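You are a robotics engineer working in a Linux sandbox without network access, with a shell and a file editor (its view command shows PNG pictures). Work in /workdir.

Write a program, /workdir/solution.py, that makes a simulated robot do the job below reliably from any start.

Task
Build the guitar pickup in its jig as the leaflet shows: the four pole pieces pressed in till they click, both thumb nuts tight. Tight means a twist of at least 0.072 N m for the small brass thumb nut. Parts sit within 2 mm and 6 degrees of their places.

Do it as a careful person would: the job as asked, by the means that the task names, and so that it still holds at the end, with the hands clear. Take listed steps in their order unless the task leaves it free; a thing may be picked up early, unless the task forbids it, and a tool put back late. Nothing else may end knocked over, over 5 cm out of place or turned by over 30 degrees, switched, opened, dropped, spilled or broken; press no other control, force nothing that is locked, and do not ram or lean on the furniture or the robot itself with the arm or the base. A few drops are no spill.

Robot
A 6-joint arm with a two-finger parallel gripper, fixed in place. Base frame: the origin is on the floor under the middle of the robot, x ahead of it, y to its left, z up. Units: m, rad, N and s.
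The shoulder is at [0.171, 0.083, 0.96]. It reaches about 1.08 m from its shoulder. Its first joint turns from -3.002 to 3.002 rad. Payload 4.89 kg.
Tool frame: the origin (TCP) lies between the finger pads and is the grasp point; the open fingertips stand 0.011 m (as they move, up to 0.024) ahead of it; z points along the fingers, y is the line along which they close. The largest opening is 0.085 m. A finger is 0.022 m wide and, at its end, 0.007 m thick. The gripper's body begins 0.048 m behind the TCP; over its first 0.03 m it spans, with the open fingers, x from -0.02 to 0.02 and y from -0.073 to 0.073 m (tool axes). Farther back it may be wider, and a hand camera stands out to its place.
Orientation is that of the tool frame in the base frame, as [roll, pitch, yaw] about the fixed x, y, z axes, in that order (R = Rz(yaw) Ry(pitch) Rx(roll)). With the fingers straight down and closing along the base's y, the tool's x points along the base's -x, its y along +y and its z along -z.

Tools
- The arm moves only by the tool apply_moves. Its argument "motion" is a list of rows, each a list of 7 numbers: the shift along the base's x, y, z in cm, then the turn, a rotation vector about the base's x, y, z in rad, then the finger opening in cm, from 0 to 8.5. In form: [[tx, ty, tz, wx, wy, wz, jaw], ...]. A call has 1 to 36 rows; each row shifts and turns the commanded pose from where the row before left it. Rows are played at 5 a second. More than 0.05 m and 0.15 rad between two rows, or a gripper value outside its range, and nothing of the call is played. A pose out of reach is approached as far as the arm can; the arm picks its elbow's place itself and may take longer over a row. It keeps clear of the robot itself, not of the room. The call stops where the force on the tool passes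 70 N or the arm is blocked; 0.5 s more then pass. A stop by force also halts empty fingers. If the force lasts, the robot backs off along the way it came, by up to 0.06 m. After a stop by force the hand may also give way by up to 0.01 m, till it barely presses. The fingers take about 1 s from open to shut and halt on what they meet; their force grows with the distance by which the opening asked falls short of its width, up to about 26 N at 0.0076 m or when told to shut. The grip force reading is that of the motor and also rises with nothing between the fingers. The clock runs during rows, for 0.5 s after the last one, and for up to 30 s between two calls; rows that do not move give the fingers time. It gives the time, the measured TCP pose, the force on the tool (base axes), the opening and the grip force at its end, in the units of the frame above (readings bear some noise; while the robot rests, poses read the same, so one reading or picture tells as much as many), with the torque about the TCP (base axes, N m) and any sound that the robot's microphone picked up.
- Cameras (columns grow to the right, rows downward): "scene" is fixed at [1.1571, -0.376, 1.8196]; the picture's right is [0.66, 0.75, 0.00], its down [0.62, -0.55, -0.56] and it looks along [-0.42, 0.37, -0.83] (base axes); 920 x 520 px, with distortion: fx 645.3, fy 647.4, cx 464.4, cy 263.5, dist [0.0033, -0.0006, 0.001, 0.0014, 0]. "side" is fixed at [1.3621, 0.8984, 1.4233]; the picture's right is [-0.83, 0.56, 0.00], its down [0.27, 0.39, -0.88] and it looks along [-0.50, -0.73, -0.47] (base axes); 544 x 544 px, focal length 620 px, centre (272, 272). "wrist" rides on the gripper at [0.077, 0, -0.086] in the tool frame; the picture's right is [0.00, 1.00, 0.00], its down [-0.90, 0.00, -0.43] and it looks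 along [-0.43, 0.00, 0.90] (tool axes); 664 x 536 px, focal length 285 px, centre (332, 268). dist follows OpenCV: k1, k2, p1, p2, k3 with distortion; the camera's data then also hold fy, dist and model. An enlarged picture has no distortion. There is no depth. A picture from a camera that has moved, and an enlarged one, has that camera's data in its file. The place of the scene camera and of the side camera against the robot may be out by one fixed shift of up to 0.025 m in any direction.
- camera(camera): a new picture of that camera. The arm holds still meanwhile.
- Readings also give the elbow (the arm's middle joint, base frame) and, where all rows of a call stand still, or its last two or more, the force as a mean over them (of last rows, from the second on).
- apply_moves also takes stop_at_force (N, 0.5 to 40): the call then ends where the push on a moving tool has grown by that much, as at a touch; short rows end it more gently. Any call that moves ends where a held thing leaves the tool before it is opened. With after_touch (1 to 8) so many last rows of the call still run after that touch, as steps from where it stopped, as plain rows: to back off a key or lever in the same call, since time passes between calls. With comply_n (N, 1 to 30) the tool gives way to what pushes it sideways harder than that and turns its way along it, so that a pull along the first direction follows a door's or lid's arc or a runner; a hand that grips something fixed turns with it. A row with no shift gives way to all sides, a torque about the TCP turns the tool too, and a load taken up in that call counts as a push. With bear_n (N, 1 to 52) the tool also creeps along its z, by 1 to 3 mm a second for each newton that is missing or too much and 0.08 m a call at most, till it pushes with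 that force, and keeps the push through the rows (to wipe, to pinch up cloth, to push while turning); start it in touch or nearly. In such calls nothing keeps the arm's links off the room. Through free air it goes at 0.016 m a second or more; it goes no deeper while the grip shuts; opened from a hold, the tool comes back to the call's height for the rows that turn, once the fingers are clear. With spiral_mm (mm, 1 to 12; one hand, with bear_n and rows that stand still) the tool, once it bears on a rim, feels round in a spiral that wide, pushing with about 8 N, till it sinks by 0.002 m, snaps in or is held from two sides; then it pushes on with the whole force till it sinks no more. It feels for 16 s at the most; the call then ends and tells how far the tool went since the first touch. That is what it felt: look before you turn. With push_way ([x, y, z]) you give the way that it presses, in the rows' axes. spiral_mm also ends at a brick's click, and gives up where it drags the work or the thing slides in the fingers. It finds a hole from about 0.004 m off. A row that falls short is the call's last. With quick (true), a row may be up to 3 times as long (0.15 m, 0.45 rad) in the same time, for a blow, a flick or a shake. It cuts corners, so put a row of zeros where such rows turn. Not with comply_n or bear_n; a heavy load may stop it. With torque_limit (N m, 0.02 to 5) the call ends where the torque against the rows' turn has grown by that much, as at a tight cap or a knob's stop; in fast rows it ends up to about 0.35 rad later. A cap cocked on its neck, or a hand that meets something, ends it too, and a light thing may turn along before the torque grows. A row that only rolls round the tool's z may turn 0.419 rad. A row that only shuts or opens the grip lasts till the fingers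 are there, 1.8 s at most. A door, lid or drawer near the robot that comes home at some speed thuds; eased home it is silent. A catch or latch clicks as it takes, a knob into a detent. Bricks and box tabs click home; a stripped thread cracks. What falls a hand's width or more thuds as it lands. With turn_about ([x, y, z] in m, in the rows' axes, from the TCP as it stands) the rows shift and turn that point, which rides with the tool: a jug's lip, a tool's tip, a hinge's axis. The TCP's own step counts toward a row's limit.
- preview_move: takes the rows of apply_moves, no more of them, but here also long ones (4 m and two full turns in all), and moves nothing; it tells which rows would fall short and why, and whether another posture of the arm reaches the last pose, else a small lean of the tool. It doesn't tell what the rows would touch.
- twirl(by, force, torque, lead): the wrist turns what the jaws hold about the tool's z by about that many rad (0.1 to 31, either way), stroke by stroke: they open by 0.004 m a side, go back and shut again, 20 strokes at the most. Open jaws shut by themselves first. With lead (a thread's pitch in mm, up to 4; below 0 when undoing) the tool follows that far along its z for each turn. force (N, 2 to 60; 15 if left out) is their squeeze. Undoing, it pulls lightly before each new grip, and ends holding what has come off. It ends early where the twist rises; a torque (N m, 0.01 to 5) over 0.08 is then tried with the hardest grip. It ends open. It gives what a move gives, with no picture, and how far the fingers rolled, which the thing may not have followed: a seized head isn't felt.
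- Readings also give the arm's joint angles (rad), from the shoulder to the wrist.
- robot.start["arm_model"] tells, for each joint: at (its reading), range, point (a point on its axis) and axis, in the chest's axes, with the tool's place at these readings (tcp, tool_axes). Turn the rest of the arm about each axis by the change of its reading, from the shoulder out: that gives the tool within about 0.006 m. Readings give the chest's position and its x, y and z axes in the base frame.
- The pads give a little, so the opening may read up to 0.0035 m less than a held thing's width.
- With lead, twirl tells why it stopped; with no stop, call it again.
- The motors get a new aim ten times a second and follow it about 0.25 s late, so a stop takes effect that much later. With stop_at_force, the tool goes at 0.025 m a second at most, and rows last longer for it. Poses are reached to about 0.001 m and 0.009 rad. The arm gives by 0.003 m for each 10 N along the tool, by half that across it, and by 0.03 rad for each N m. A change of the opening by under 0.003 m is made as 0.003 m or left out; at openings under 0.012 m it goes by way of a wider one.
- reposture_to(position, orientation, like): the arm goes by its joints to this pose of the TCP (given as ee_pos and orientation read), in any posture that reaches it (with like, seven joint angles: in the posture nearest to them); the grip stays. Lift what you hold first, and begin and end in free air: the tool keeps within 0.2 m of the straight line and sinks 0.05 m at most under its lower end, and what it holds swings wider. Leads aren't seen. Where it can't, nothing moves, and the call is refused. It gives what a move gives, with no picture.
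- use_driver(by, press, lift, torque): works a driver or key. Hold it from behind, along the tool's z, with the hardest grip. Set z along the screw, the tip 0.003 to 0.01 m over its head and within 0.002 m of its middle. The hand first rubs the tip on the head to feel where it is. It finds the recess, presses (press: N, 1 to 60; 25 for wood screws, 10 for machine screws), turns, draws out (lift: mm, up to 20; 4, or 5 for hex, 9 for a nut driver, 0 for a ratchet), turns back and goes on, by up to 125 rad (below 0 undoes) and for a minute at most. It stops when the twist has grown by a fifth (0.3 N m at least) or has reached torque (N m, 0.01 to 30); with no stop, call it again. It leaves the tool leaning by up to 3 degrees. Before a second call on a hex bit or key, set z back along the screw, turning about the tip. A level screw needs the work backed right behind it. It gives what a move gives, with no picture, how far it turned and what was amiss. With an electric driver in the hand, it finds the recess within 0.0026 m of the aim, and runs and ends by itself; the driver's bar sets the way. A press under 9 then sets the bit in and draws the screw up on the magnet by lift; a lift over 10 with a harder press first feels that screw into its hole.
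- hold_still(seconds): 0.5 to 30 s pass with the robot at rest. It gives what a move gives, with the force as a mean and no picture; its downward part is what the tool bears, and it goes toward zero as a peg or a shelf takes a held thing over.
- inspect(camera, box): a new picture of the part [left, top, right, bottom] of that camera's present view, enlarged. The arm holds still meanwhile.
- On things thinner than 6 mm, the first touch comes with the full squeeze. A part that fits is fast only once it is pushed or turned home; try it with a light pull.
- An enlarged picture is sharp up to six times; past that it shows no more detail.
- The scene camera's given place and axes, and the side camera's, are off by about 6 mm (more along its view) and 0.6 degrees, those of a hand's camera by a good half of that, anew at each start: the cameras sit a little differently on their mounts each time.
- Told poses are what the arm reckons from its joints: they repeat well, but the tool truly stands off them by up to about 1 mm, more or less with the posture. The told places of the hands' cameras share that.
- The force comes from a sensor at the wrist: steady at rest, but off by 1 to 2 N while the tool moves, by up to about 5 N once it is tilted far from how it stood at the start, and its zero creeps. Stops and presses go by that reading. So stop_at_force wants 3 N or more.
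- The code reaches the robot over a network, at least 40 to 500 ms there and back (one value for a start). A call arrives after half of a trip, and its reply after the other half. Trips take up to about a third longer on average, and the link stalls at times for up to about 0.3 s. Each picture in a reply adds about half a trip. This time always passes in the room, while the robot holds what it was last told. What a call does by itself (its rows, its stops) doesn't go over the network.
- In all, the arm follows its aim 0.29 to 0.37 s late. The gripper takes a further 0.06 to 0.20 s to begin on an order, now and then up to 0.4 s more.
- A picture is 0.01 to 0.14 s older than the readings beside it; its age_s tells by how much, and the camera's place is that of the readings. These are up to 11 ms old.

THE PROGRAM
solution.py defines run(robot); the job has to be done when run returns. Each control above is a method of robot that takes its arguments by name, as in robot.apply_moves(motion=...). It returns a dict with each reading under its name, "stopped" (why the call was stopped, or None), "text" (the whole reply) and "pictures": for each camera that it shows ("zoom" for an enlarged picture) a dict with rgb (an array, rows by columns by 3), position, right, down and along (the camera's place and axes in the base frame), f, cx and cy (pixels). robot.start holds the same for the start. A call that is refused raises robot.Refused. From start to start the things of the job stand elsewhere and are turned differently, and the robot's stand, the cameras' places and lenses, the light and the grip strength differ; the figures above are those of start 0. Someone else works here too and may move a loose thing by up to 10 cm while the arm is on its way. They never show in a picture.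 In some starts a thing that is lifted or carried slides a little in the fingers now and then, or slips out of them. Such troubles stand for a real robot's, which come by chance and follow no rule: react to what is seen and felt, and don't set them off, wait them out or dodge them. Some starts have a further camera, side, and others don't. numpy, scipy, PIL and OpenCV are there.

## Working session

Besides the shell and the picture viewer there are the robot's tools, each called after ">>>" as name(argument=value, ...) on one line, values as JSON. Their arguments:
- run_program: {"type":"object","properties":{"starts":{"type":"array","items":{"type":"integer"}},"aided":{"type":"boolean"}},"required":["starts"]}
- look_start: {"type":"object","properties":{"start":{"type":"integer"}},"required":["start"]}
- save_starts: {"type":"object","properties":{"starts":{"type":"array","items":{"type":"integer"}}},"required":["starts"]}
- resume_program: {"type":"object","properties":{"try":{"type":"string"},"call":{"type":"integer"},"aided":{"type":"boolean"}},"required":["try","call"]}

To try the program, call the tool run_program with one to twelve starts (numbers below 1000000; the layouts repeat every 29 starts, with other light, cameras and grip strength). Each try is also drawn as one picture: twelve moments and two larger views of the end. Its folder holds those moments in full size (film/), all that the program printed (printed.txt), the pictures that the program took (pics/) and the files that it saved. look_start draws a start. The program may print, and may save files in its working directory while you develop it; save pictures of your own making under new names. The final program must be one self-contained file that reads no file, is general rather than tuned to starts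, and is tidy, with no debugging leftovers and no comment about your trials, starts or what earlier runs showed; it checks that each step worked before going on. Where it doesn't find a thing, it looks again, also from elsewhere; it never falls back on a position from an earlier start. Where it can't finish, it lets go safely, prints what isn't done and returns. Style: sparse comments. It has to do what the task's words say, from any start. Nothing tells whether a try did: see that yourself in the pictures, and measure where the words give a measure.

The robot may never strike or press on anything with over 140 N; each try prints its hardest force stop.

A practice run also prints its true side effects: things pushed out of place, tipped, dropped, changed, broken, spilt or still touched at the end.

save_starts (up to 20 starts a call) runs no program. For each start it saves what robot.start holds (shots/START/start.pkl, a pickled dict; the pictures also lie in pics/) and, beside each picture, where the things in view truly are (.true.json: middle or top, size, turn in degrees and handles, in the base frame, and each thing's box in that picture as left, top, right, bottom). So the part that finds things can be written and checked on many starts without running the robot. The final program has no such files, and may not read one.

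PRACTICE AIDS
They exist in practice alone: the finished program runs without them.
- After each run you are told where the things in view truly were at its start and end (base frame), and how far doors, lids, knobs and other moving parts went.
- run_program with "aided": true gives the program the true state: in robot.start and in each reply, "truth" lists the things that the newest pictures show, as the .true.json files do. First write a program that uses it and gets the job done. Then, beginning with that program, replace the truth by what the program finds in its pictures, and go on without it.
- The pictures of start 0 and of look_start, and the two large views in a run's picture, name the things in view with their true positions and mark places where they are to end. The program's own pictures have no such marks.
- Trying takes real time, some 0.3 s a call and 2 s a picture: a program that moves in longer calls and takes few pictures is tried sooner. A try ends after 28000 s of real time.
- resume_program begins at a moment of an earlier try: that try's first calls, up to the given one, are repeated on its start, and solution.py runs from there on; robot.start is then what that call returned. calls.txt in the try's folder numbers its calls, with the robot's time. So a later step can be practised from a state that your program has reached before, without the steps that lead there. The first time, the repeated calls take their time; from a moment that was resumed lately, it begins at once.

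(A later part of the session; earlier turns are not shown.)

```bash
cd /workdir
python3 -c "
import pickle,cv2,numpy as np
rows=[]
for s in (29,31,33,36):
    L=pickle.load(open(f'runs/009_start{s}/log.pkl','rb'))
    rows.append(np.hstack([cv2.resize(L[i]['rgb'][...,::-1],None,fx=.7,fy=.7,interpolation=cv2.INTER_AREA) for i in (1,3,5,6)]))
cv2.imwrite('tmp/a.png',np.vstack(rows))"
```

```text
(no output)
```

View /workdir/tmp/a.png

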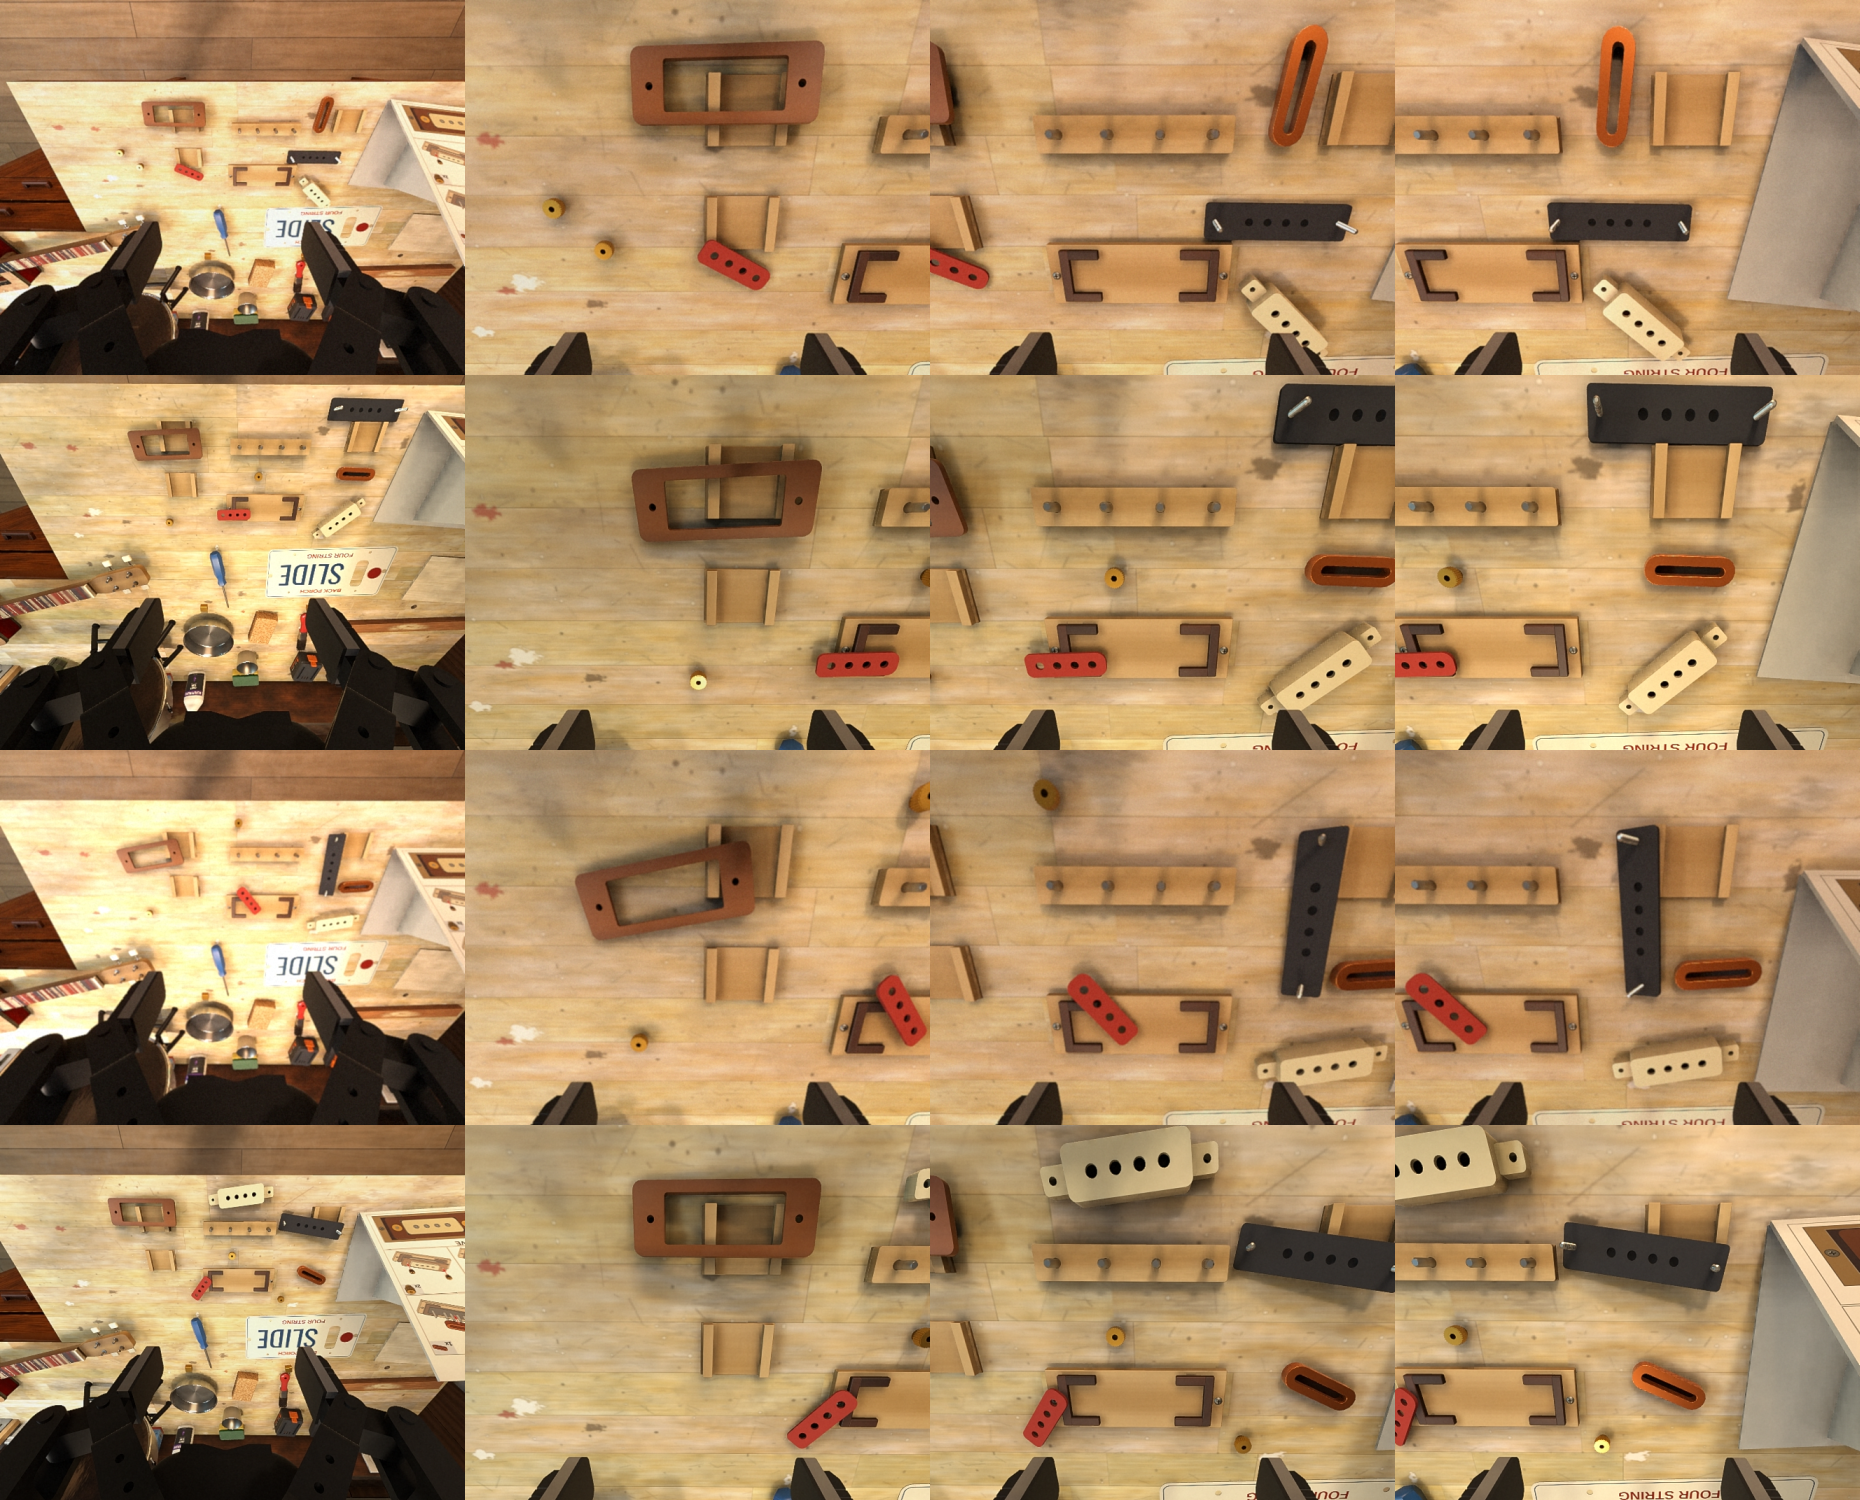

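```bash
mkdir -p /workdir/src; cd /workdir/src; cat > a_geom.py <<'E'
"""Builds a guitar pickup in its jig. Lengths are in mm, poses are 4x4 matrices in the base frame."""
import itertools
import math

import cv2
import numpy as np
from scipy import ndimage
from scipy.optimize import least_squares
from scipy.spatial.transform import Rotation

UP = np.array([0., 0., 1.])


# ---------------------------------------------------------------- geometry

def pose(at=(0, 0, 0), turn=(0, 0, 0)):
    T = np.eye(4)
    T[:3, :3] = Rotation.from_rotvec(turn).as_matrix()
    T[:3, 3] = at
    return T


def inv(T):
    out = np.eye(4)
    out[:3, :3] = T[:3, :3].T
    out[:3, 3] = -T[:3, :3].T @ T[:3, 3]
    return out


def carry(T, points):
    return np.asarray(points, float) @ T[:3, :3].T + T[:3, 3]


def shifted(T, by):
    return pose(by) @ T


def turned(T, turn, about=None):
    about = T[:3, 3] if about is None else np.asarray(about, float)
    return pose(about, turn) @ pose(-about) @ T


def rotvec(T):
    return Rotation.from_matrix(T[:3, :3]).as_rotvec()


def difference(A, B):
    """Shift and turn, in base axes, that lead from B to A."""
    return np.r_[A[:3, 3] - B[:3, 3], rotvec(A @ inv(B))]


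def norm(v):
    return float(np.linalg.norm(v))


def unit(v):
    return v / (np.linalg.norm(v, axis=-1, keepdims=True) + 1e-12)


def yaw_of(T):
    return math.atan2(T[1, 0], T[0, 0])


def tilt_of(T):
    return math.acos(np.clip(T[2, 2], -1, 1))


def wrap(angle, period=2 * math.pi):
    return (angle + period / 2) % period - period / 2


def turn_between(a, b):
    axis = np.cross(a, b)
    return unit(axis) * math.atan2(norm(axis), np.dot(a, b))


def rounded(length, width, radius=0., x=0., y=0.):
    corners = []
    for k, (sx, sy) in enumerate(((1, 1), (-1, 1), (-1, -1), (1, -1))):
        a = (k + np.linspace(0, 1, 7 if radius else 1)) * math.pi / 2
        corners.append(np.c_[x + sx * (length / 2 - radius) + radius * np.cos(a),
                             y + sy * (width / 2 - radius) + radius * np.sin(a)])
    return np.vstack(corners)


def circle(diameter, x=0.):
    return rounded(diameter, diameter, diameter / 2, x)


def trace(outline, step):
    """Evenly spread points of a closed outline, with their tangents."""
    ring = np.vstack([outline, outline[:1]])
    run = np.r_[0, np.cumsum(np.linalg.norm(np.diff(ring, axis=0), axis=1))]
    count = max(20, round(run[-1] / step))
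    at = (np.arange(count) + .5) * run[-1] / count
    here, ahead, behind = (np.c_[np.interp((at + d) % run[-1], run, ring[:, 0]),
                                 np.interp((at + d) % run[-1], run, ring[:, 1])] for d in (0, .3, -.3))
    return here, unit(ahead - behind)


class Shape:
    """A solid of upright prisms (outline, foot, top), holes (outline, foot, top) and rods (x, diameter, foot, top)."""
    CELL = .25

    def __init__(self, prisms, holes=(), rods=(), step=2.):
        self.rods = rods
        solids = list(prisms) + [(circle(d, x), z0, z1) for x, d, z0, z1 in rods]
        corners = np.vstack([o for o, _, _ in solids])
        self.lo = np.r_[corners.min(0), min(s[1] for s in solids)]
        self.hi = np.r_[corners.max(0), max(s[2] for s in solids)]
        self.middle = (self.lo + self.hi) / 2
        self.radius = norm(self.hi - self.lo) / 2
        size = np.ceil((self.hi - self.lo)[:2] / self.CELL).astype(int) + 9
        self.foot, self.top = np.full(size, np.inf), np.full(size, -np.inf)
        for outline, z0, z1 in solids:
            inner = self._cells(outline)
            self.foot[inner] = np.minimum(self.foot[inner], z0)
            self.top[inner] = np.maximum(self.top[inner], z1)
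        for outline, z0, _ in holes:
            self.top[self._cells(outline)] = z0
        self.core = ndimage.minimum_filter(self.top, 3)
        edges = []
        for outline, z0, z1 in list(prisms) + [(o[::-1], z0, z1) for o, z0, z1 in holes]:
            p, t = trace(outline, step)
            flat = np.zeros(len(p))
            for z, face in ((z1, 1), (z0, -1)):
                edges.append(np.c_[p, flat + z, t, flat, t[:, 1], -t[:, 0], flat, flat + face])
        edges = np.vstack(edges)
        free = ~self.inside(edges[:, :3] + .8 * edges[:, 6:9] - .3 * edges[:, 9:] * UP)
        self.edges = edges[free]
        self.cloud = self._surface(solids)

    def _cells(self, outline):
        mask = np.zeros(self.top.shape, np.uint8)
        corners = ((outline - self.lo[:2]) / self.CELL + 4)[:, ::-1]
        return cv2.fillPoly(mask, [np.round(corners * 16).astype(np.int32)], 1, shift=4) > 0

    def _index(self, p):
        cell = np.round((p[..., :2] - self.lo[:2]) / self.CELL + 4).astype(int)
        return np.clip(cell[..., 0], 0, len(self.top) - 1), np.clip(cell[..., 1], 0, self.top.shape[1] - 1)

    def _surface(self, solids):
        walls = [np.c_[p, np.full(len(p), z)] for outline, z0, z1 in solids for p in [trace(outline, 2.)[0]]
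                 for z in np.linspace(z0, z1, 2 + int((z1 - z0) / 4))]
        grid = np.stack(np.meshgrid(*(np.arange(self.lo[k] + 1.5, self.hi[k], 3.) for k in (0, 1))), -1).reshape(-1, 2)
        height = self.top[self._index(grid)]
        roof = np.c_[grid, height][height > self.foot[self._index(grid)]]
        return np.vstack(walls + [roof, self.edges[self.edges[:, 9] > 0, :3]])

    def inside(self, p):
        cell = self._index(p)
        return (p[..., 2] < self.core[cell] - .2) & (p[..., 2] > self.foot[cell] + .05)

    def hides(self, points, eye):
        """Which of the points this solid hides from the eye; all in its own frame."""
        way = unit(eye - points)
        with np.errstate(divide='ignore', invalid='ignore'):
            a, b = (self.lo - points) / way, (self.hi - points) / way
        near = np.fmax(np.fmin(a, b).max(1), .5)
        far = np.fmax(a, b).min(1)
        hidden = far > near
        reach = near[hidden, None] + (far - near)[hidden, None] * np.linspace(.02, .98, 14)
        hidden[hidden] = self.inside(points[hidden, None] + reach[..., None] * way[hidden, None]).any(1)
        return hidden

    def contour(self, eye):
        """Points and tangents of the edges that show from the eye."""
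        p, t, side, face = self.edges[:, :3], self.edges[:, 3:6], self.edges[:, 6:9], self.edges[:, 9]
        way = unit(eye - p)
        shows = ((way * side).sum(1) > .05) | (way[:, 2] * face > 0)
        points, tangents = [p[shows]], [t[shows]]
        for x, diameter, z0, z1 in self.rods:
            axis = np.array([[x, 0, z] for z in np.arange(z0 + 1.5, z1 - 1, 1.5)])
            across = unit(np.cross(UP, eye - axis[0])) * diameter / 2
            points += [axis + across, axis - across]
            tangents.append(np.tile(UP, (2 * len(axis), 1)))
        points, tangents = np.vstack(points), np.vstack(tangents)
        shows = ~self.hides(points, eye)
        return points[shows], tangents[shows]
E
cat > c_view.py <<'E'


# ---------------------------------------------------------------- pictures

class View:
    """A picture of the hand camera, with the tool's pose and opening at that time."""
    BLURS = (1., 2., 4.)

    def __init__(self, picture, tool, gap, mount):
        self.rgb, self.tool, self.gap = picture['rgb'], tool, gap
        self.f, self.centre = picture['f'], np.array([picture['cx'], picture['cy']]) - .5
        self.fields = {}
        self.remount(mount)

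    def remount(self, mount):
        self.camera = self.tool @ mount
        self.eye, self.to_camera = self.camera[:3, 3], inv(self.camera)
        self.free = np.ones(self.rgb.shape[:2], np.uint8)
        for lo, hi in finger_boxes(self.gap):
            corners = carry(self.tool, list(itertools.product(*zip(lo - 1, hi + 1))))
            cv2.fillConvexPoly(self.free, cv2.convexHull(self.project(corners).astype(np.int32)), 0)

    def project(self, points):
        q = carry(self.to_camera, points)
        return self.f * q[..., :2] / np.maximum(q[..., 2:], 1.) + self.centre

    def rays(self, pixels):
        q = (np.asarray(pixels, float) - self.centre) / self.f
        return np.concatenate([q, np.ones_like(q[..., :1])], -1) @ self.camera[:3, :3].T

    def on_level(self, pixels, z):
        rays = self.rays(pixels)
        return self.eye + rays * (z - self.eye[2]) / rays[..., 2:]

    def sees(self, points, past_fingers=False):
        u, v = np.round(self.project(points)).astype(int).T
        h, w = self.free.shape
        framed = (u > 2) & (v > 2) & (u < w - 3) & (v < h - 3)
        return framed if past_fingers else framed & (self.free[v.clip(0, h - 1), u.clip(0, w - 1)] > 0)

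    def sample(self, image, pixels):
        grid = np.asarray(pixels, np.float32)
        return cv2.remap(image, grid if grid.ndim == 3 else grid[None], None, cv2.INTER_LINEAR)

    def field(self, blur):
        if blur not in self.fields:
            self.fields[blur] = edge_field(self.rgb, blur)
        return self.fields[blur]

    def edges_near(self, pixels, normals, span):
        """Offset along each normal of the likeliest edge within span pixels, and its strength."""
        blur = min(self.BLURS, key=lambda b: abs(math.log(b * 5 / span)))
        steps = np.linspace(-1, 1, 13)
        field = self.sample(self.field(blur), pixels[:, None] + (steps * span)[:, None] * normals[:, None])
        nx, ny = normals[:, :1], normals[:, 1:]
        power = np.sqrt(np.maximum(field[..., 0] * (nx * nx - ny * ny) + field[..., 1] * 2 * nx * ny, 0))
        before, here, after = power[:, :-2], power[:, 1:-1], power[:, 2:]
        clarity = here ** 2 / (here ** 2 + FAINT_EDGE ** 2) * ((here >= before) & (here > after))
        rows, best = np.arange(len(pixels)), (clarity * np.exp(-1.5 * steps[1:-1] ** 2)).argmax(1)
        before, here, after = before[rows, best], here[rows, best], after[rows, best]
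        between = np.clip((after - before) / (2 * np.maximum(2 * here - before - after, 1e-9)), -.5, .5)
        return (best - 5 + between) * span / 6, clarity[rows, best]


FAINT_EDGE = .1


def edge_field(rgb, blur):
    """Colour gradient as a vector of doubled angle; its length is the squared step height."""
    level = cv2.GaussianBlur(np.log(rgb.astype(np.float32) + 25), (0, 0), blur)
    gx, gy = (cv2.Sobel(level, -1, k, 1 - k, scale=math.hypot(blur, 1) * 2.5 / 8) for k in (1, 0))
    return np.dstack([(gx * gx - gy * gy).sum(2), (2 * gx * gy).sum(2)])


def visible_edges(shape, T, view, others=(), past_fingers=False):
    """The edges of a shape at T that the view can show, and the count of those that face it."""
    points, tangents = shape.contour(carry(inv(T), view.eye))
    world = carry(T, points)
    keep = view.sees(world, past_fingers)
    for other, at in others:
        back = inv(at)
        keep[keep] = ~other.hides(carry(back, world[keep]), carry(back, view.eye))
    return points[keep], tangents[keep], len(points)


def measure_edges(T, view, points, tangents, span, slide=(0, 0)):
    """For each edge point: miss in mm, clarity, image normal, and how the miss changes with a shift of the point."""
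    world = carry(T, points)
    pixels = view.project(world)
    along = unit(view.project(world + .1 * tangents @ T[:3, :3].T) - pixels)
    normals = np.c_[-along[:, 1], along[:, 0]]
    q = carry(view.to_camera, world)
    scale = view.f / q[:, 2]
    offset, clarity = view.edges_near(pixels + np.outer(scale, slide), normals, max(span * scale.mean(), 2.5))
    slope = np.c_[normals, -(normals * q[:, :2]).sum(1) / q[:, 2]] @ view.camera[:3, :3].T
    return offset / scale, clarity, normals, slope


FREE = np.array([20, 20, 20, .7, .7, .7])
COARSE, FINE = (4, 3, 2, 1.5, 1, 1), (2, 1.4, 1, .7, .5, .5)


def fit(shape, T, views, spans=FINE, leeway=FREE, others=(), past_fingers=False):
    """Moves the shape from T onto the edges in the views. Returns its pose, the share of edges met and the share in sight."""
    first, slides = T, np.zeros((len(views), 2))
    stiffness = np.r_[1 / np.square(leeway), np.full(slides.size, 1 / .2 ** 2)]
    met = shown = facing = 0
    for k, span in enumerate(spans):
        if k % 3 == 0:
            seen = [visible_edges(shape, T, v, others, past_fingers) for v in views]
        H = np.diag(stiffness)
        g = -stiffness * np.r_[difference(T, first), slides.ravel()]
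        met = shown = facing = 0
        for n, (view, (points, tangents, count)) in enumerate(zip(views, seen)):
            if len(points) < 8:
                continue
            miss, clarity, normals, slope = measure_edges(T, view, points, tangents, span, slides[n])
            pixel = norm(T[:3, 3] - view.eye) / view.f
            width = max(span * .3, pixel * .8)
            weight = clarity / (1 + (miss / width) ** 2) ** 2 / (2 * width) ** 2
            J = np.zeros((len(points), len(g)))
            J[:, :3], J[:, 3:6] = slope, np.cross(points @ T[:3, :3].T, slope)
            J[:, 6 + 2 * n:8 + 2 * n] = normals
            H, g = H + J.T @ (J * weight[:, None]), g + J.T @ (weight * miss)
            met += (clarity * np.exp(-(miss / max(.3, pixel)) ** 2)).sum()
            shown, facing = shown + len(points), facing + count
        step = np.linalg.solve(H, g)
        T, slides = turned(shifted(T, step[:3]), step[3:6]), slides + step[6:].reshape(-1, 2)
    return T, met / max(shown, 1), shown / max(facing, 1)
E
cat > b_model.py <<'E'


# ---------------------------------------------------------------- the hand

def tip_reach(gap):
    """How far the fingertips stand ahead of the TCP."""
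    return math.sqrt(56. ** 2 - (gap / 2 - 6.8) ** 2) - 31.9


def finger_boxes(gap):
    """Corner pairs of boxes, in the tool frame, that hold the fingers and the palm."""
    tip, inner = tip_reach(gap), gap / 2
    boxes = [((-11, inner, tip - 38), (11, inner + 7.6, tip)),
             ((-8, inner + 7, tip - 38), (8, inner + 15.5, tip - 11)),
             ((-18, inner + 1, tip - 52), (18, inner + 31, tip - 36)),
             ((-20, min(inner, 20) - 2, -75), (20, max(inner + 32, 60), tip - 50))]
    boxes += [((lo[0], -hi[1], lo[2]), (hi[0], -lo[1], hi[2])) for lo, hi in boxes]
    boxes.append(((-32, -38, -90), (32, 38, -48)))
    return [(np.array(lo, float), np.array(hi, float)) for lo, hi in boxes]


MOUNT = pose((76.9, 0, -85.4), (0, -.4442, 0)) @ pose(turn=(0, 0, math.pi / 2))
E
cd ..; cat > lib.py <<'E'
import glob,pickle
SRC=''.join(open(f).read() for f in sorted(glob.glob('/workdir/src/*.py')))
exec(compile(SRC,'/workdir/tmp/all.py','exec')); open('/workdir/tmp/all.py','w').write(SRC)
np.set_printoptions(precision=2,suppress=True,linewidth=170)
def logview(l,mount):
    C=np.eye(4); C[:3,:3]=Rotation.from_matrix(np.array([l['right'],l['down'],l['along']]).T).as_matrix(); C[:3,3]=l['position']*1000
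    t=C@inv(MOUNT); r=pose(np.array(l['st']['ee_pos'])*1000,Rotation.from_euler('xyz',l['st']['orientation']).as_rotvec())
    d=difference(r,t)/2
    return View(l,turned(shifted(t,d[:3]),d[3:]*.6),l['st']['finger_gap']*1000,mount)
def draw(view,items,past=False,mask=False):
    im=np.ascontiguousarray(view.rgb[...,::-1]).copy()
    if mask:
        cv2.drawContours(im,cv2.findContours(1-view.free,cv2.RETR_LIST,cv2.CHAIN_APPROX_NONE)[0],-1,(255,255,0),1)
    for k,(s,T) in enumerate(items):
        p,t,n=visible_edges(s,T,view,[o for j,o in enumerate(items) if j!=k],past)
        if len(p):
            for u in view.project(carry(T,p)): cv2.circle(im,tuple(np.round(u*16).astype(int)),12,(0,255,0) if k%2==0 else (255,128,0),-1,cv2.LINE_AA,4)
    return im
def sheet(ims,n,path='tmp/a.png',s=1):
    ims=list(ims)
    while len(ims)%n: ims.append(np.zeros_like(ims[0]))
    im=np.vstack([np.hstack(ims[i:i+n]) for i in range(0,len(ims),n)])
    cv2.imwrite('/workdir/'+path,cv2.resize(im,None,fx=s,fy=s,interpolation=cv2.INTER_AREA) if s!=1 else im)
E
cat > meas.py <<'E'
from lib import *
import sys
L=pickle.load(open('runs/007_start1/log.pkl','rb'))
mount=MOUNT@pose((-1.15,-1.29,2.0),np.array([-.15,2.4,-4.3])/1000)
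def U(l,w,t,arm,s): # bracket outline
    p=np.array([(l/2+t-arm,-w/2-t),(l/2+t,-w/2-t),(l/2+t,w/2+t),(l/2+t-arm,w/2+t),(l/2+t-arm,w/2),(l/2,w/2),(l/2,-w/2),(l/2+t-arm,-w/2)])
    return p*s
M={
'base':(dict(l=116,w=30,r=3,h=4.5,p=14,d=6.2,s=49,sd=4),lambda q:Shape([(rounded(q['l'],q['w'],q['r']),0,q['h'])],[(circle(q['d'],k*q['p']),0,q['h']) for k in(-1.5,-.5,.5,1.5)],[(k*q['s'],q['sd'],q['h'],30) for k in(-1,1)],1),pose((731,53,870),(0,0,np.radians(77)))),
'coil':(dict(l=69,w=22,h=11,sl=54,sw=7.5),lambda q:Shape([(rounded(q['l'],q['w'],q['w']/2),0,q['h'])],[(rounded(q['sl'],q['sw'],q['sw']/2),0,q['h'])],(),1),pose((801,-74,860),(0,0,np.radians(-54)))),
'fibre':(dict(l=69,w=22,r=6,h=3,p=14,d=7),lambda q:Shape([(rounded(q['l'],q['w'],q['r']),0,q['h'])],[(circle(q['d'],k*q['p']),0,q['h']) for k in(-1.5,-.5,.5,1.5)],(),1),pose((906,-8,865),(0,0,np.radians(-27)))@pose(turn=(-.45,0,0))),
'cover':(dict(l=80,w=30,r=6,h=21.5,p=14,d=7.2,el=114,ew=16,er=3,eh=13,s=49,sd=5),lambda q:Shape([(rounded(q['l'],q['w'],q['r']),0,q['h']),(rounded(q['el'],q['ew'],q['er']),0,q['eh'])],[(circle(q['d'],k*q['p']),0,q['h']) for k in(-1.5,-.5,.5,1.5)]+[(circle(q['sd'],k*q['s']),0,q['eh']) for k in(-1,1)],(),1),pose((835,80,860),(0,0,np.radians(-93)))),
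'ring':(dict(l=124,w=46,r=6,h=5,il=80,iw=31,ir=2,s=49,sd=5),lambda q:Shape([(rounded(q['l'],q['w'],q['r']),0,q['h'])],[(rounded(q['il'],q['iw'],q['ir']),0,q['h'])]+[(circle(q['sd'],k*q['s']),0,q['h']) for k in(-1,1)],(),1),pose((753,-236,868),(0,0,np.radians(-88)))@pose(turn=(-.19,0,0))),
'nut':(dict(d=14,h=14,z=5,hd=4.3),lambda q:Shape([(circle(q['d']),q['z'],q['h'])],[(circle(q['hd']),0,q['h'])],(),1),pose((912,-198,860))),
'jig':(dict(L=156,W=52,H=7,l=117,w=31,t=8,arm=33,h=12),lambda q:Shape([(rounded(q['L'],q['W']),0,q['H'])]+[(U(q['l'],q['w'],q['t'],q['arm'],s),q['H'],q['h']) for s in(1,-1)],(),(),1),pose((850,-85,860),(0,0,np.pi/2))),
'rack':(dict(L=140,W=24,H=12,p=36,d=6,top=30),lambda q:Shape([(rounded(q['L'],q['W']),0,q['H'])]+[(circle(q['d']-1.5,k*q['p']),q['top']-.1,q['top']) for k in(-1.5,-.5,.5,1.5)],(),[(k*q['p'],q['d'],q['H'],q['top']-1) for k in(-1.5,-.5,.5,1.5)],1),pose((750,-85,860),(0,0,np.pi/2))),
'rest':(dict(L=50,W=36,H=2,s=20,t=7,h=10),lambda q:Shape([(rounded(q['L'],q['W']),0,q['H'])]+[(rounded(q['t'],q['W'],0,k*q['s']),q['H'],q['h']) for k in(-1,1)],(),(),1),pose((825,-250,860),(0,0,np.pi/2))),
}
def dimfit(name,views,q,make,T,flat):
    lee=np.array([20,20,.3,.002,.002,.7]) if flat else FREE
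    cands=[fit(make(q),T@pose(turn=(a,b,0)),views,(8,6,5,4,3,2,1.5,1,1),lee) for a in ([0] if flat else [-.4,0,.4,.8]) for b in ([0] if flat else [-.15,0,.15])]
    T=max(cands,key=lambda c:c[1])[0]; T0=T.copy()
    keys=list(q); slides=np.zeros((len(views),2))
    for span in (3,3,2,2,2,1.5,1.5,1,1,1,.7,.7,.5,.5,.5,.5):
        s=make(q); S2=[make({**q,k:q[k]+1e-4}) for k in keys]
        n=6+len(keys)+slides.size; stiff=np.r_[1/lee**2,np.full(len(keys),1.),np.full(slides.size,1/.2**2)]
        H=np.diag(stiff); g=-stiff*np.r_[difference(T,T0),np.zeros(len(keys)),slides.ravel()]
        for i,v in enumerate(views):
            eye=carry(inv(T),v.eye); p,t=s.contour(eye)
            from scipy.spatial import cKDTree
            D=[]
            for s2 in S2:
                p2,_=s2.contour(eye); d,j=cKDTree(p2).query(p); D.append(np.where(d[:,None]<1e-2,(p2[j]-p)/1e-4,0))
            ok=v.sees(carry(T,p)); p=p[ok];t=t[ok]
            if len(p)<8: continue
            miss,cl,nm,slope=measure_edges(T,v,p,t,span,slides[i]); w=cl/(1+(miss/(span*.3))**2)**2/(span*.6)**2
            J=np.zeros((len(p),n)); J[:,:3]=slope; J[:,3:6]=np.cross(p@T[:3,:3].T,slope)
            for k,d in enumerate(D): J[:,6+k]=((d[ok]@T[:3,:3].T)*slope).sum(1)
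            J[:,6+len(keys)+2*i:8+len(keys)+2*i]=nm
            H+=J.T@(J*w[:,None]); g+=J.T@(w*miss)
        x=np.linalg.solve(H,g); T=turned(shifted(T,x[:3]),x[3:6]); slides+=x[6+len(keys):].reshape(-1,2)
        q={k:q[k]+x[6+i] for i,k in enumerate(keys)}
    s=make(q); print(name,{k:round(float(v),2) for k,v in q.items()},T[:3,3],np.degrees([yaw_of(T),tilt_of(T)]),'score',round(fit(s,T,views,leeway=lee)[1],2),slides.ravel())
    return s,T
if __name__=='__main__':
    ims=[]
    for name,(q,make,T) in M.items():
        views=[logview(l,mount) for l in L if l['tag']==name]
        s,T=dimfit(name,views,q,make,T,name not in('fibre','ring'))
        ims.append(draw(views[1],[(s,T)]))
    sheet(ims,3)
E
python3 meas.py
```

```text
base {'l': 115.88, 'w': 29.97, 'r': 3.06, 'h': 4.62, 'p': 15.0, 'd': 6.5, 's': 50.04, 'sd': 4.04} [730.83  52.42 869.51] [77.43  0.07] score 0.83 [ 0.07 -0.04 -0.05 -0.1 ]
coil {'l': 68.58, 'w': 21.68, 'h': 11.05, 'sl': 53.07, 'sw': 7.8} [800.73 -74.72 859.4 ] [-54.02   0.07] score 0.84 [-0.09 -0.17 -0.09  0.1   0.04  0.13]
fibre {'l': 68.88, 'w': 21.97, 'r': 5.27, 'h': 3.05, 'p': 15.0, 'd': 7.13} [906.07  -9.64 864.36] [-26.7   26.58] score 0.84 [ 0.06 -0.11 -0.11  0.   -0.04  0.13]
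cover {'l': 78.83, 'w': 29.6, 'r': 5.02, 'h': 21.41, 'p': 14.99, 'd': 7.36, 'el': 114.04, 'ew': 16.08, 'er': 3.12, 'eh': 12.03, 's': 49.97, 'sd': 4.9} [835.62  79.44 859.27] [-93.27   0.07] score 0.9 [-0.06  0.01 -0.01  0.05]
ring {'l': 123.81, 'w': 45.99, 'r': 6.14, 'h': 4.77, 'il': 80.65, 'iw': 31.29, 'ir': 2.09, 's': 49.94, 'sd': 5.0} [ 752.26 -237.    867.7 ] [-88.14  11.27] score 0.89 [-0.2  -0.09 -0.17  0.04 -0.02  0.11]
nut {'d': 14.54, 'h': 13.55, 'z': 4.66, 'hd': 4.58} [ 911.69 -199.25  859.78] [2.53 0.  ] score 0.72 [-0.01 -0.08 -0.13  0.06 -0.06  0.04]
jig {'L': 156.09, 'W': 52.98, 'H': 6.69, 'l': 117.96, 'w': 30.84, 't': 7.84, 'arm': 33.47, 'h': 11.5} [851.35 -86.24 860.  ] [90.01  0.05] score 0.32 [ 0.17 -0.07 -0.11 -0.   -0.06  0.05]
rack {'L': 140.07, 'W': 23.93, 'H': 11.46, 'p': 35.97, 'd': 5.73, 'top': 30.25} [749.98 -85.76 859.77] [90.03  0.06] score 0.78 [-0.05  0.13 -0.05  0.13 -0.14  0.01]
rest {'L': 47.44, 'W': 37.67, 'H': 1.17, 's': 20.11, 't': 7.81, 'h': 8.83} [ 819.5  -247.1   860.34] [89.98  0.05] score 0.41 [-0.2  -0.06 -0.04  0.18  0.01  0.08]
```

View /workdir/tmp/a.png

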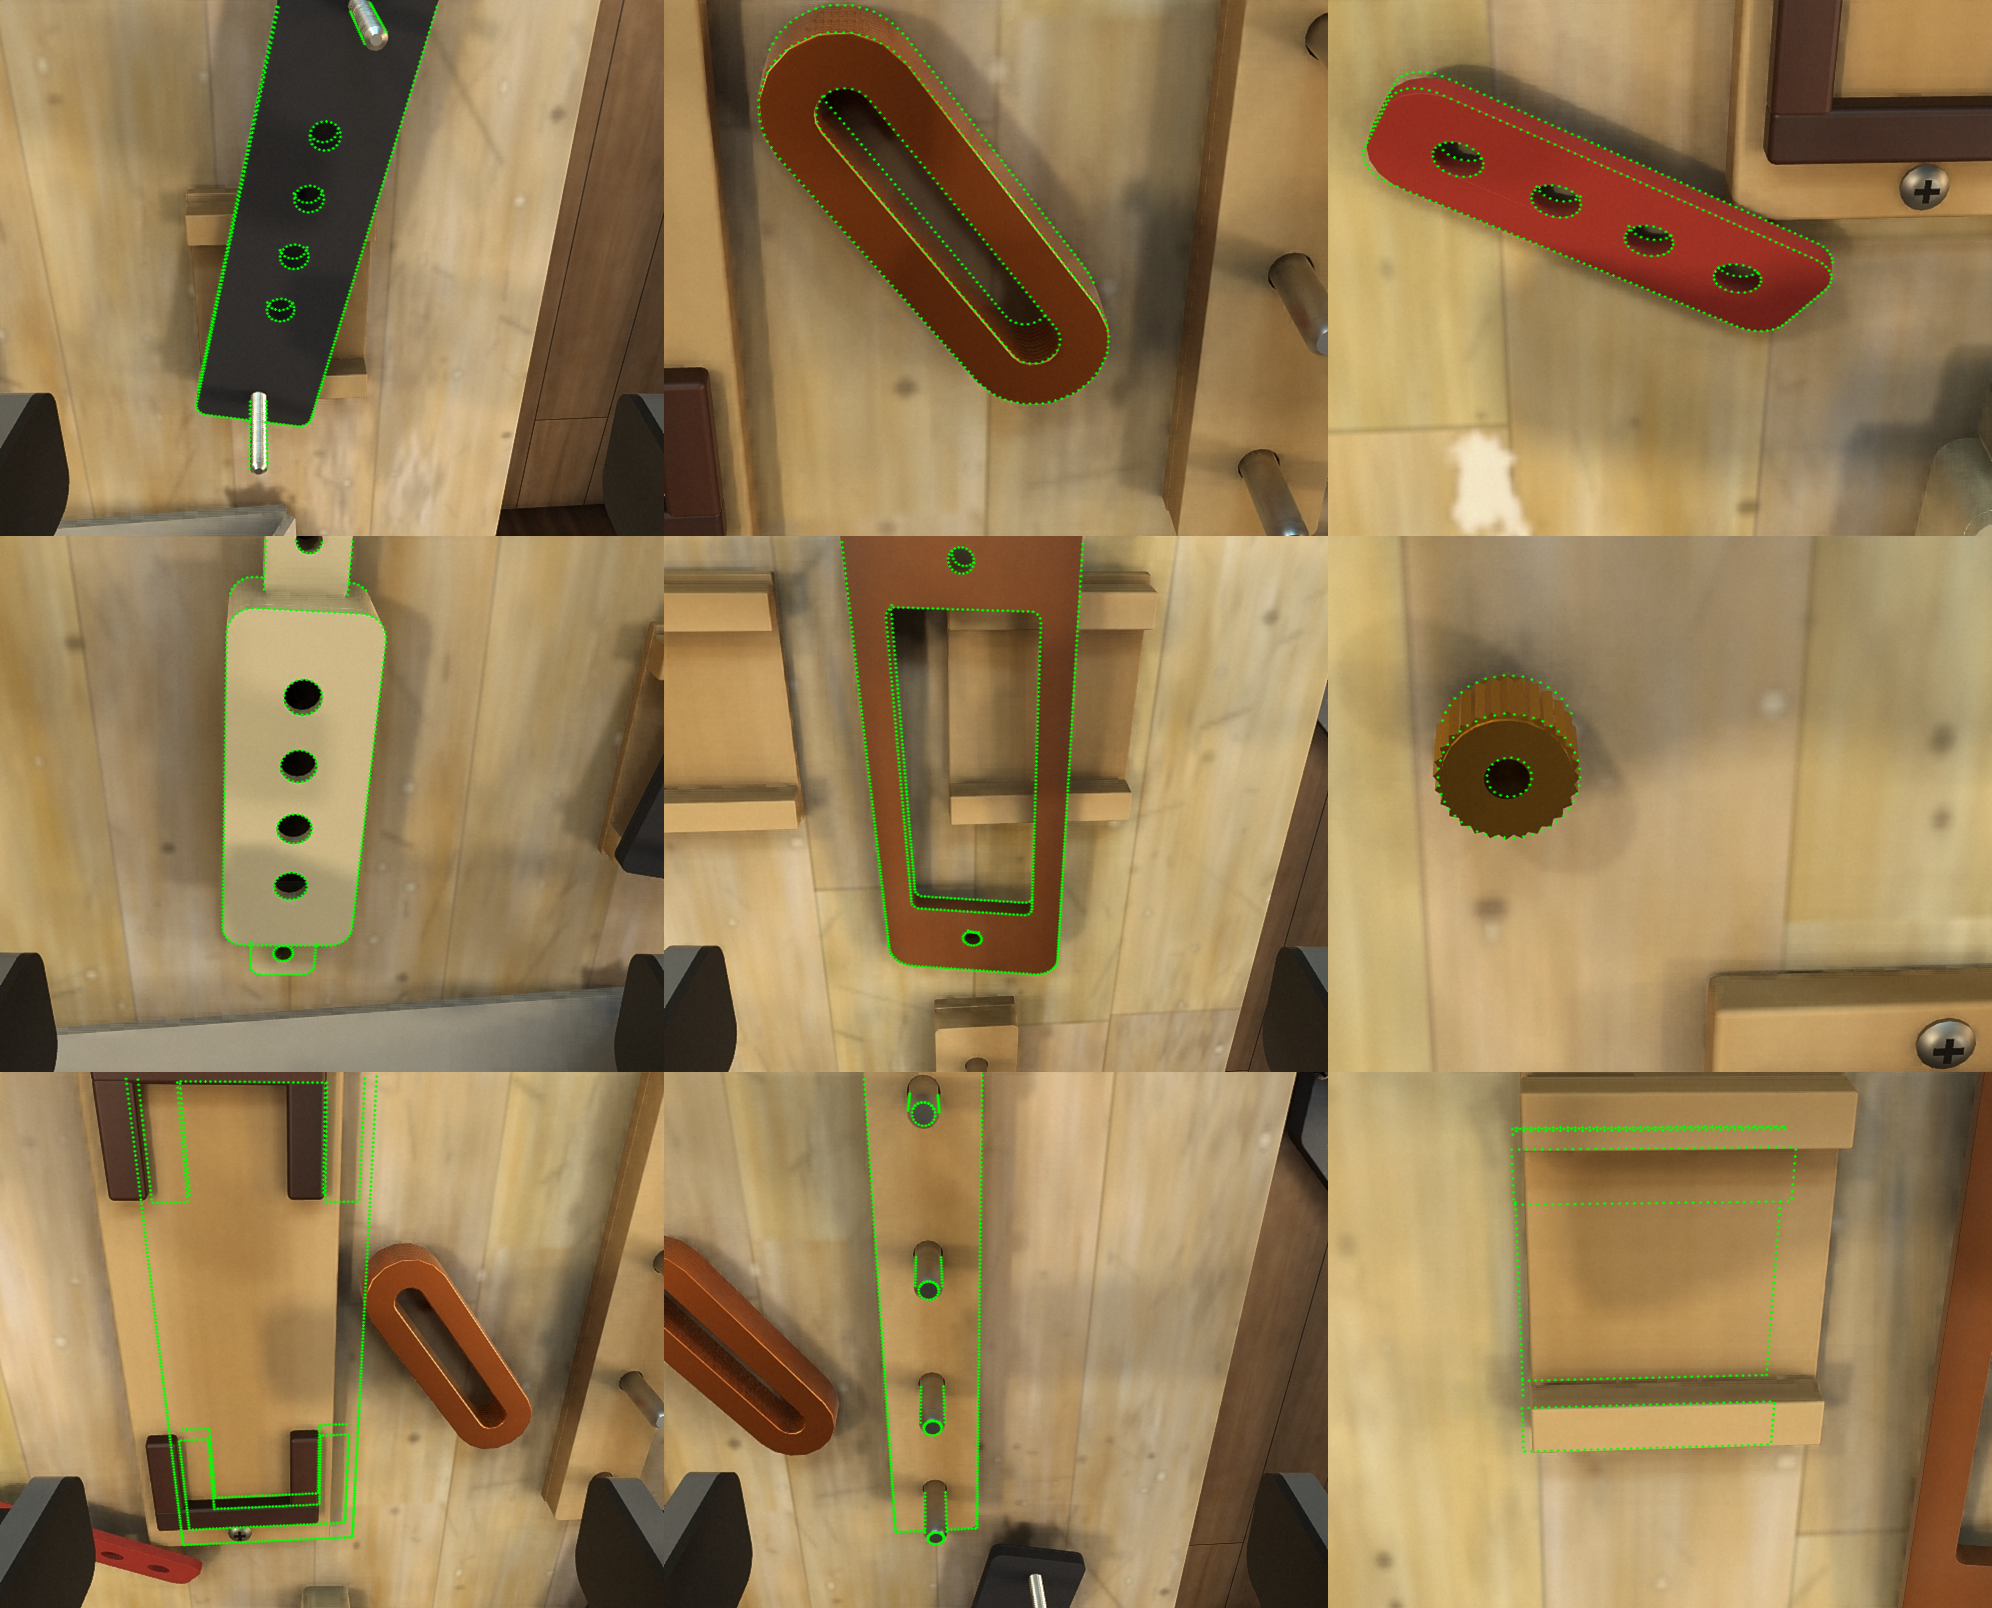

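```bash
cd /workdir; cat > meas2.py <<'E'
from meas import *
ims=[]
views=[logview(l,mount) for l in L if l['tag']=='jig']
q,make,T=M['jig']; q.update(H=8,h=13)
s,T=dimfit('jig',views,q,make,pose((860,-86,859.5),(0,0,np.pi/2)),True); ims.append(draw(views[0],[(s,T)]))
views=[logview(l,mount) for l in L if l['tag']=='rest']
q,make,T=M['rest']; q.update(L=52,W=40,s=22,t=8,h=10,H=2)
s,T=dimfit('rest',views,q,make,pose((818,-250,859.5),(0,0,np.pi/2)),True); ims.append(draw(views[0],[(s,T)]))
views=[logview(l,mount) for l in L if l['tag']=='ring']
q.update(L=53,W=46,s=22,t=8,h=10,H=2)
s,T=dimfit('rest ring',views,q,make,pose((735,-250,859.5),(0,0,np.pi/2)),True); ims.append(draw(views[1],[(s,T)]))
views=[logview(l,mount) for l in L if l['tag']=='base']+[logview(l,mount) for l in L if l['tag'] in('calz','rack')]
s,T=dimfit('rest base',views,q,make,pose((730,65,859.5),(0,0,np.pi/2)),True); ims.append(draw(views[0],[(s,T)]))
sheet(ims,2)
E
python3 meas2.py
```

```text
jig {'L': 154.34, 'W': 51.84, 'H': 8.53, 'l': 117.16, 'w': 31.28, 't': 8.23, 'arm': 32.71, 'h': 12.28} [860.03 -86.   859.24] [90.    0.17] score 0.56 [-0.04  0.01  0.08 -0.07  0.04 -0.02]
rest {'L': 51.67, 'W': 40.13, 'H': 2.17, 's': 22.66, 't': 7.79, 'h': 9.82} [ 816.77 -249.71  859.56] [90.    0.09] score 0.53 [-0.17  0.07  0.04  0.08 -0.05 -0.12]
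rest ring {'L': 54.47, 'W': 44.29, 'H': 0.23, 's': 22.16, 't': 7.77, 'h': 9.33} [ 734.86 -249.16  859.84] [90.03  0.01] score 0.44 [-0.1   0.16  0.15  0.15 -0.03  0.08]
rest base {'L': 53.2, 'W': 46.82, 'H': 1.53, 's': 22.05, 't': 9.06, 'h': 11.47} [730.52  65.92 859.45] [92.68  0.01] score 0.12 [-0.02 -0.02  0.03  0.04  0.    0.    0.    0.    0.    0.   -0.   -0.   -0.02  0.04  0.    0.   -0.01  0.02 -0.02 -0.01  0.    0.    0.    0.    0.    0.    0.    0.  ]
```

View /workdir/tmp/a.png

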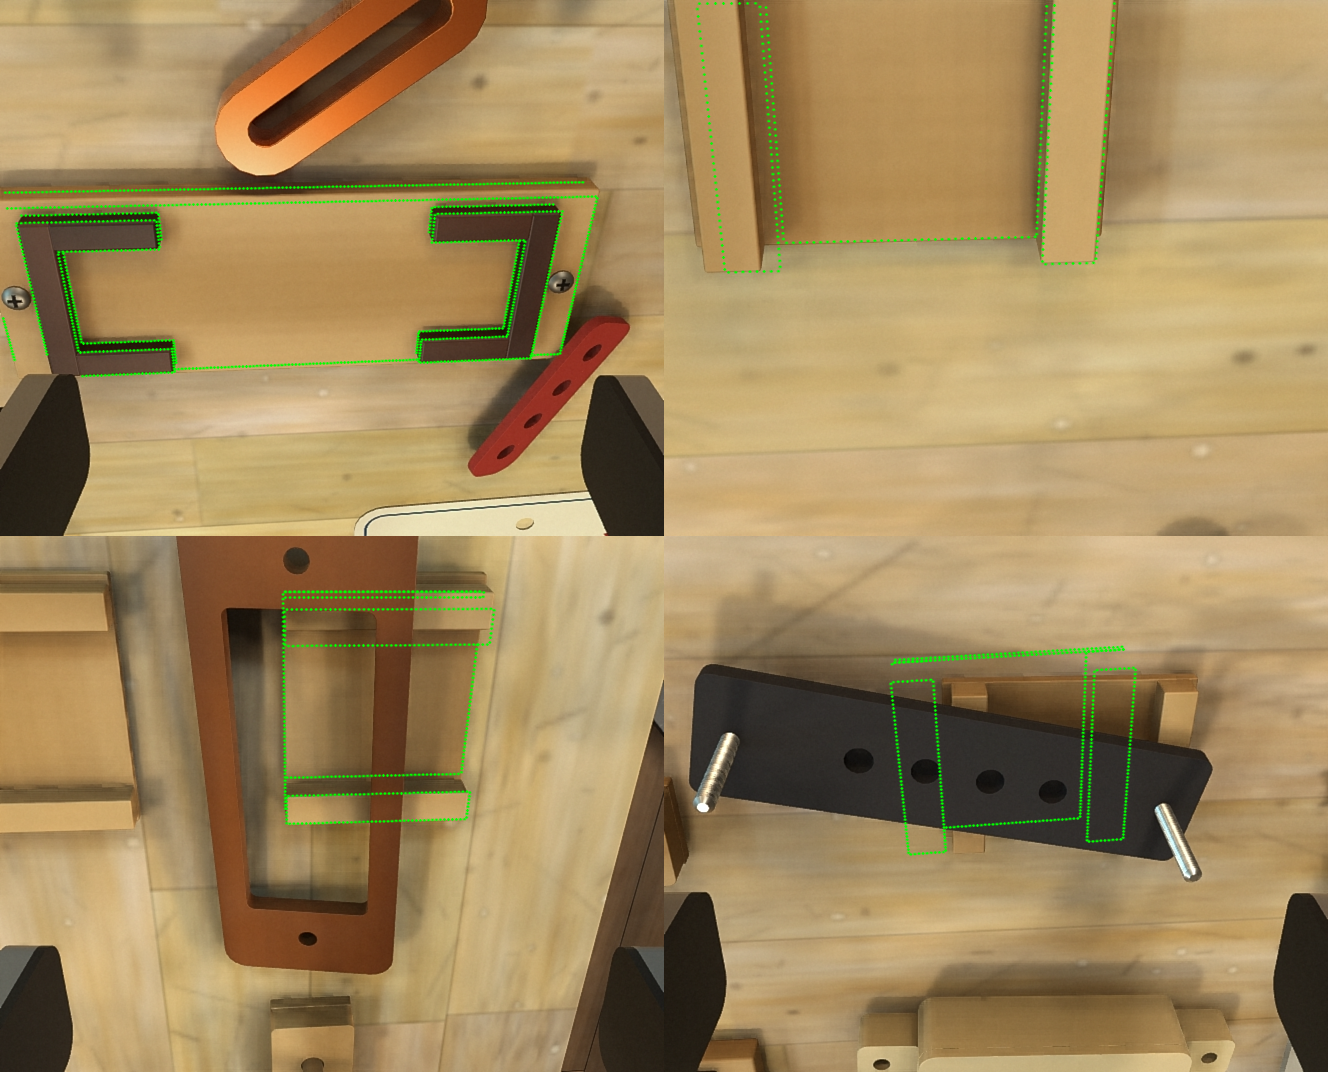

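```bash
cd /workdir; cat > meas2.py <<'E'
from meas import *
ims=[]
views=[logview(l,mount) for l in L if l['tag']=='jig']
q,make,T=M['jig']
for Ln,W,H,h in ((156,56,8,12),(158,54,8,12),(157,55,8.5,12.5)):
    q.update(L=Ln,W=W,H=H,h=h,l=117.2,w=31.2)
    s,T=dimfit('jig',views,q,make,pose((860,-86,859.5),(0,0,np.pi/2)),True)
ims.append(draw(views[2],[(s,T)]))
views=[logview(l,mount) for l in L if l['tag'] in('rest','ring')]
q,make,T=M['rest']; q.update(L=58,W=40,s=24,t=8,h=10,H=2)
s,T=dimfit('rest',views,q,make,pose((817,-251,859.5),(0,0,np.pi/2)),True); ims.append(draw(views[3],[(s,T)]))
views=[logview(l,mount) for l in L if l['tag']=='ring']
q.update(L=58,W=44,s=24,t=8,h=10,H=2)
s,T=dimfit('rest ring',views,q,make,pose((735,-251,859.5),(0,0,np.pi/2)),True); ims.append(draw(views[0],[(s,T)]))
views=[logview(l,mount) for l in L if l['tag']=='base']
s,T=dimfit('rest base',views,q,make,pose((735,79,859.5),(0,0,np.pi/2)),True); ims.append(draw(views[0],[(s,T)]))
sheet(ims,2,s=.8)
E
python3 meas2.py | cut -c1-170
```

```text
jig {'L': 154.97, 'W': 55.41, 'H': 7.05, 'l': 117.61, 'w': 32.07, 't': 7.82, 'arm': 32.31, 'h': 11.59} [859.8  -85.95 860.11] [89.99  0.18] score 0.75 [-0.05  0.12 -0.05 
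jig {'L': 154.93, 'W': 55.37, 'H': 7.03, 'l': 117.57, 'w': 32.06, 't': 7.81, 'arm': 32.29, 'h': 11.57} [859.79 -85.95 860.22] [89.99  0.19] score 0.75 [-0.05  0.08 -0.06 
jig {'L': 155.05, 'W': 55.42, 'H': 7.07, 'l': 117.66, 'w': 32.08, 't': 7.82, 'arm': 32.32, 'h': 11.62} [859.82 -85.95 860.01] [89.99  0.19] score 0.75 [-0.04  0.15 -0.03 
rest {'L': 57.9, 'W': 42.03, 'H': 2.43, 's': 23.98, 't': 7.81, 'h': 9.55} [ 815.77 -251.01  859.8 ] [89.96  0.18] score 0.63 [-0.11  0.01 -0.2   0.13  0.18  0.15 -0.    0
rest ring {'L': 57.54, 'W': 43.73, 'H': 2.65, 's': 23.99, 't': 7.77, 'h': 9.66} [ 734.9  -250.95  859.53] [90.02  0.05] score 0.61 [-0.14 -0.04 -0.14  0.14 -0.08  0.1 ]
rest base {'L': 58.02, 'W': 44.55, 'H': 0.02, 's': 24.0, 't': 7.87, 'h': 9.33} [735.25  79.34 859.33] [90.02  0.01] score 0.35 [ 0.03  0.14  0.14 -0.02]
```

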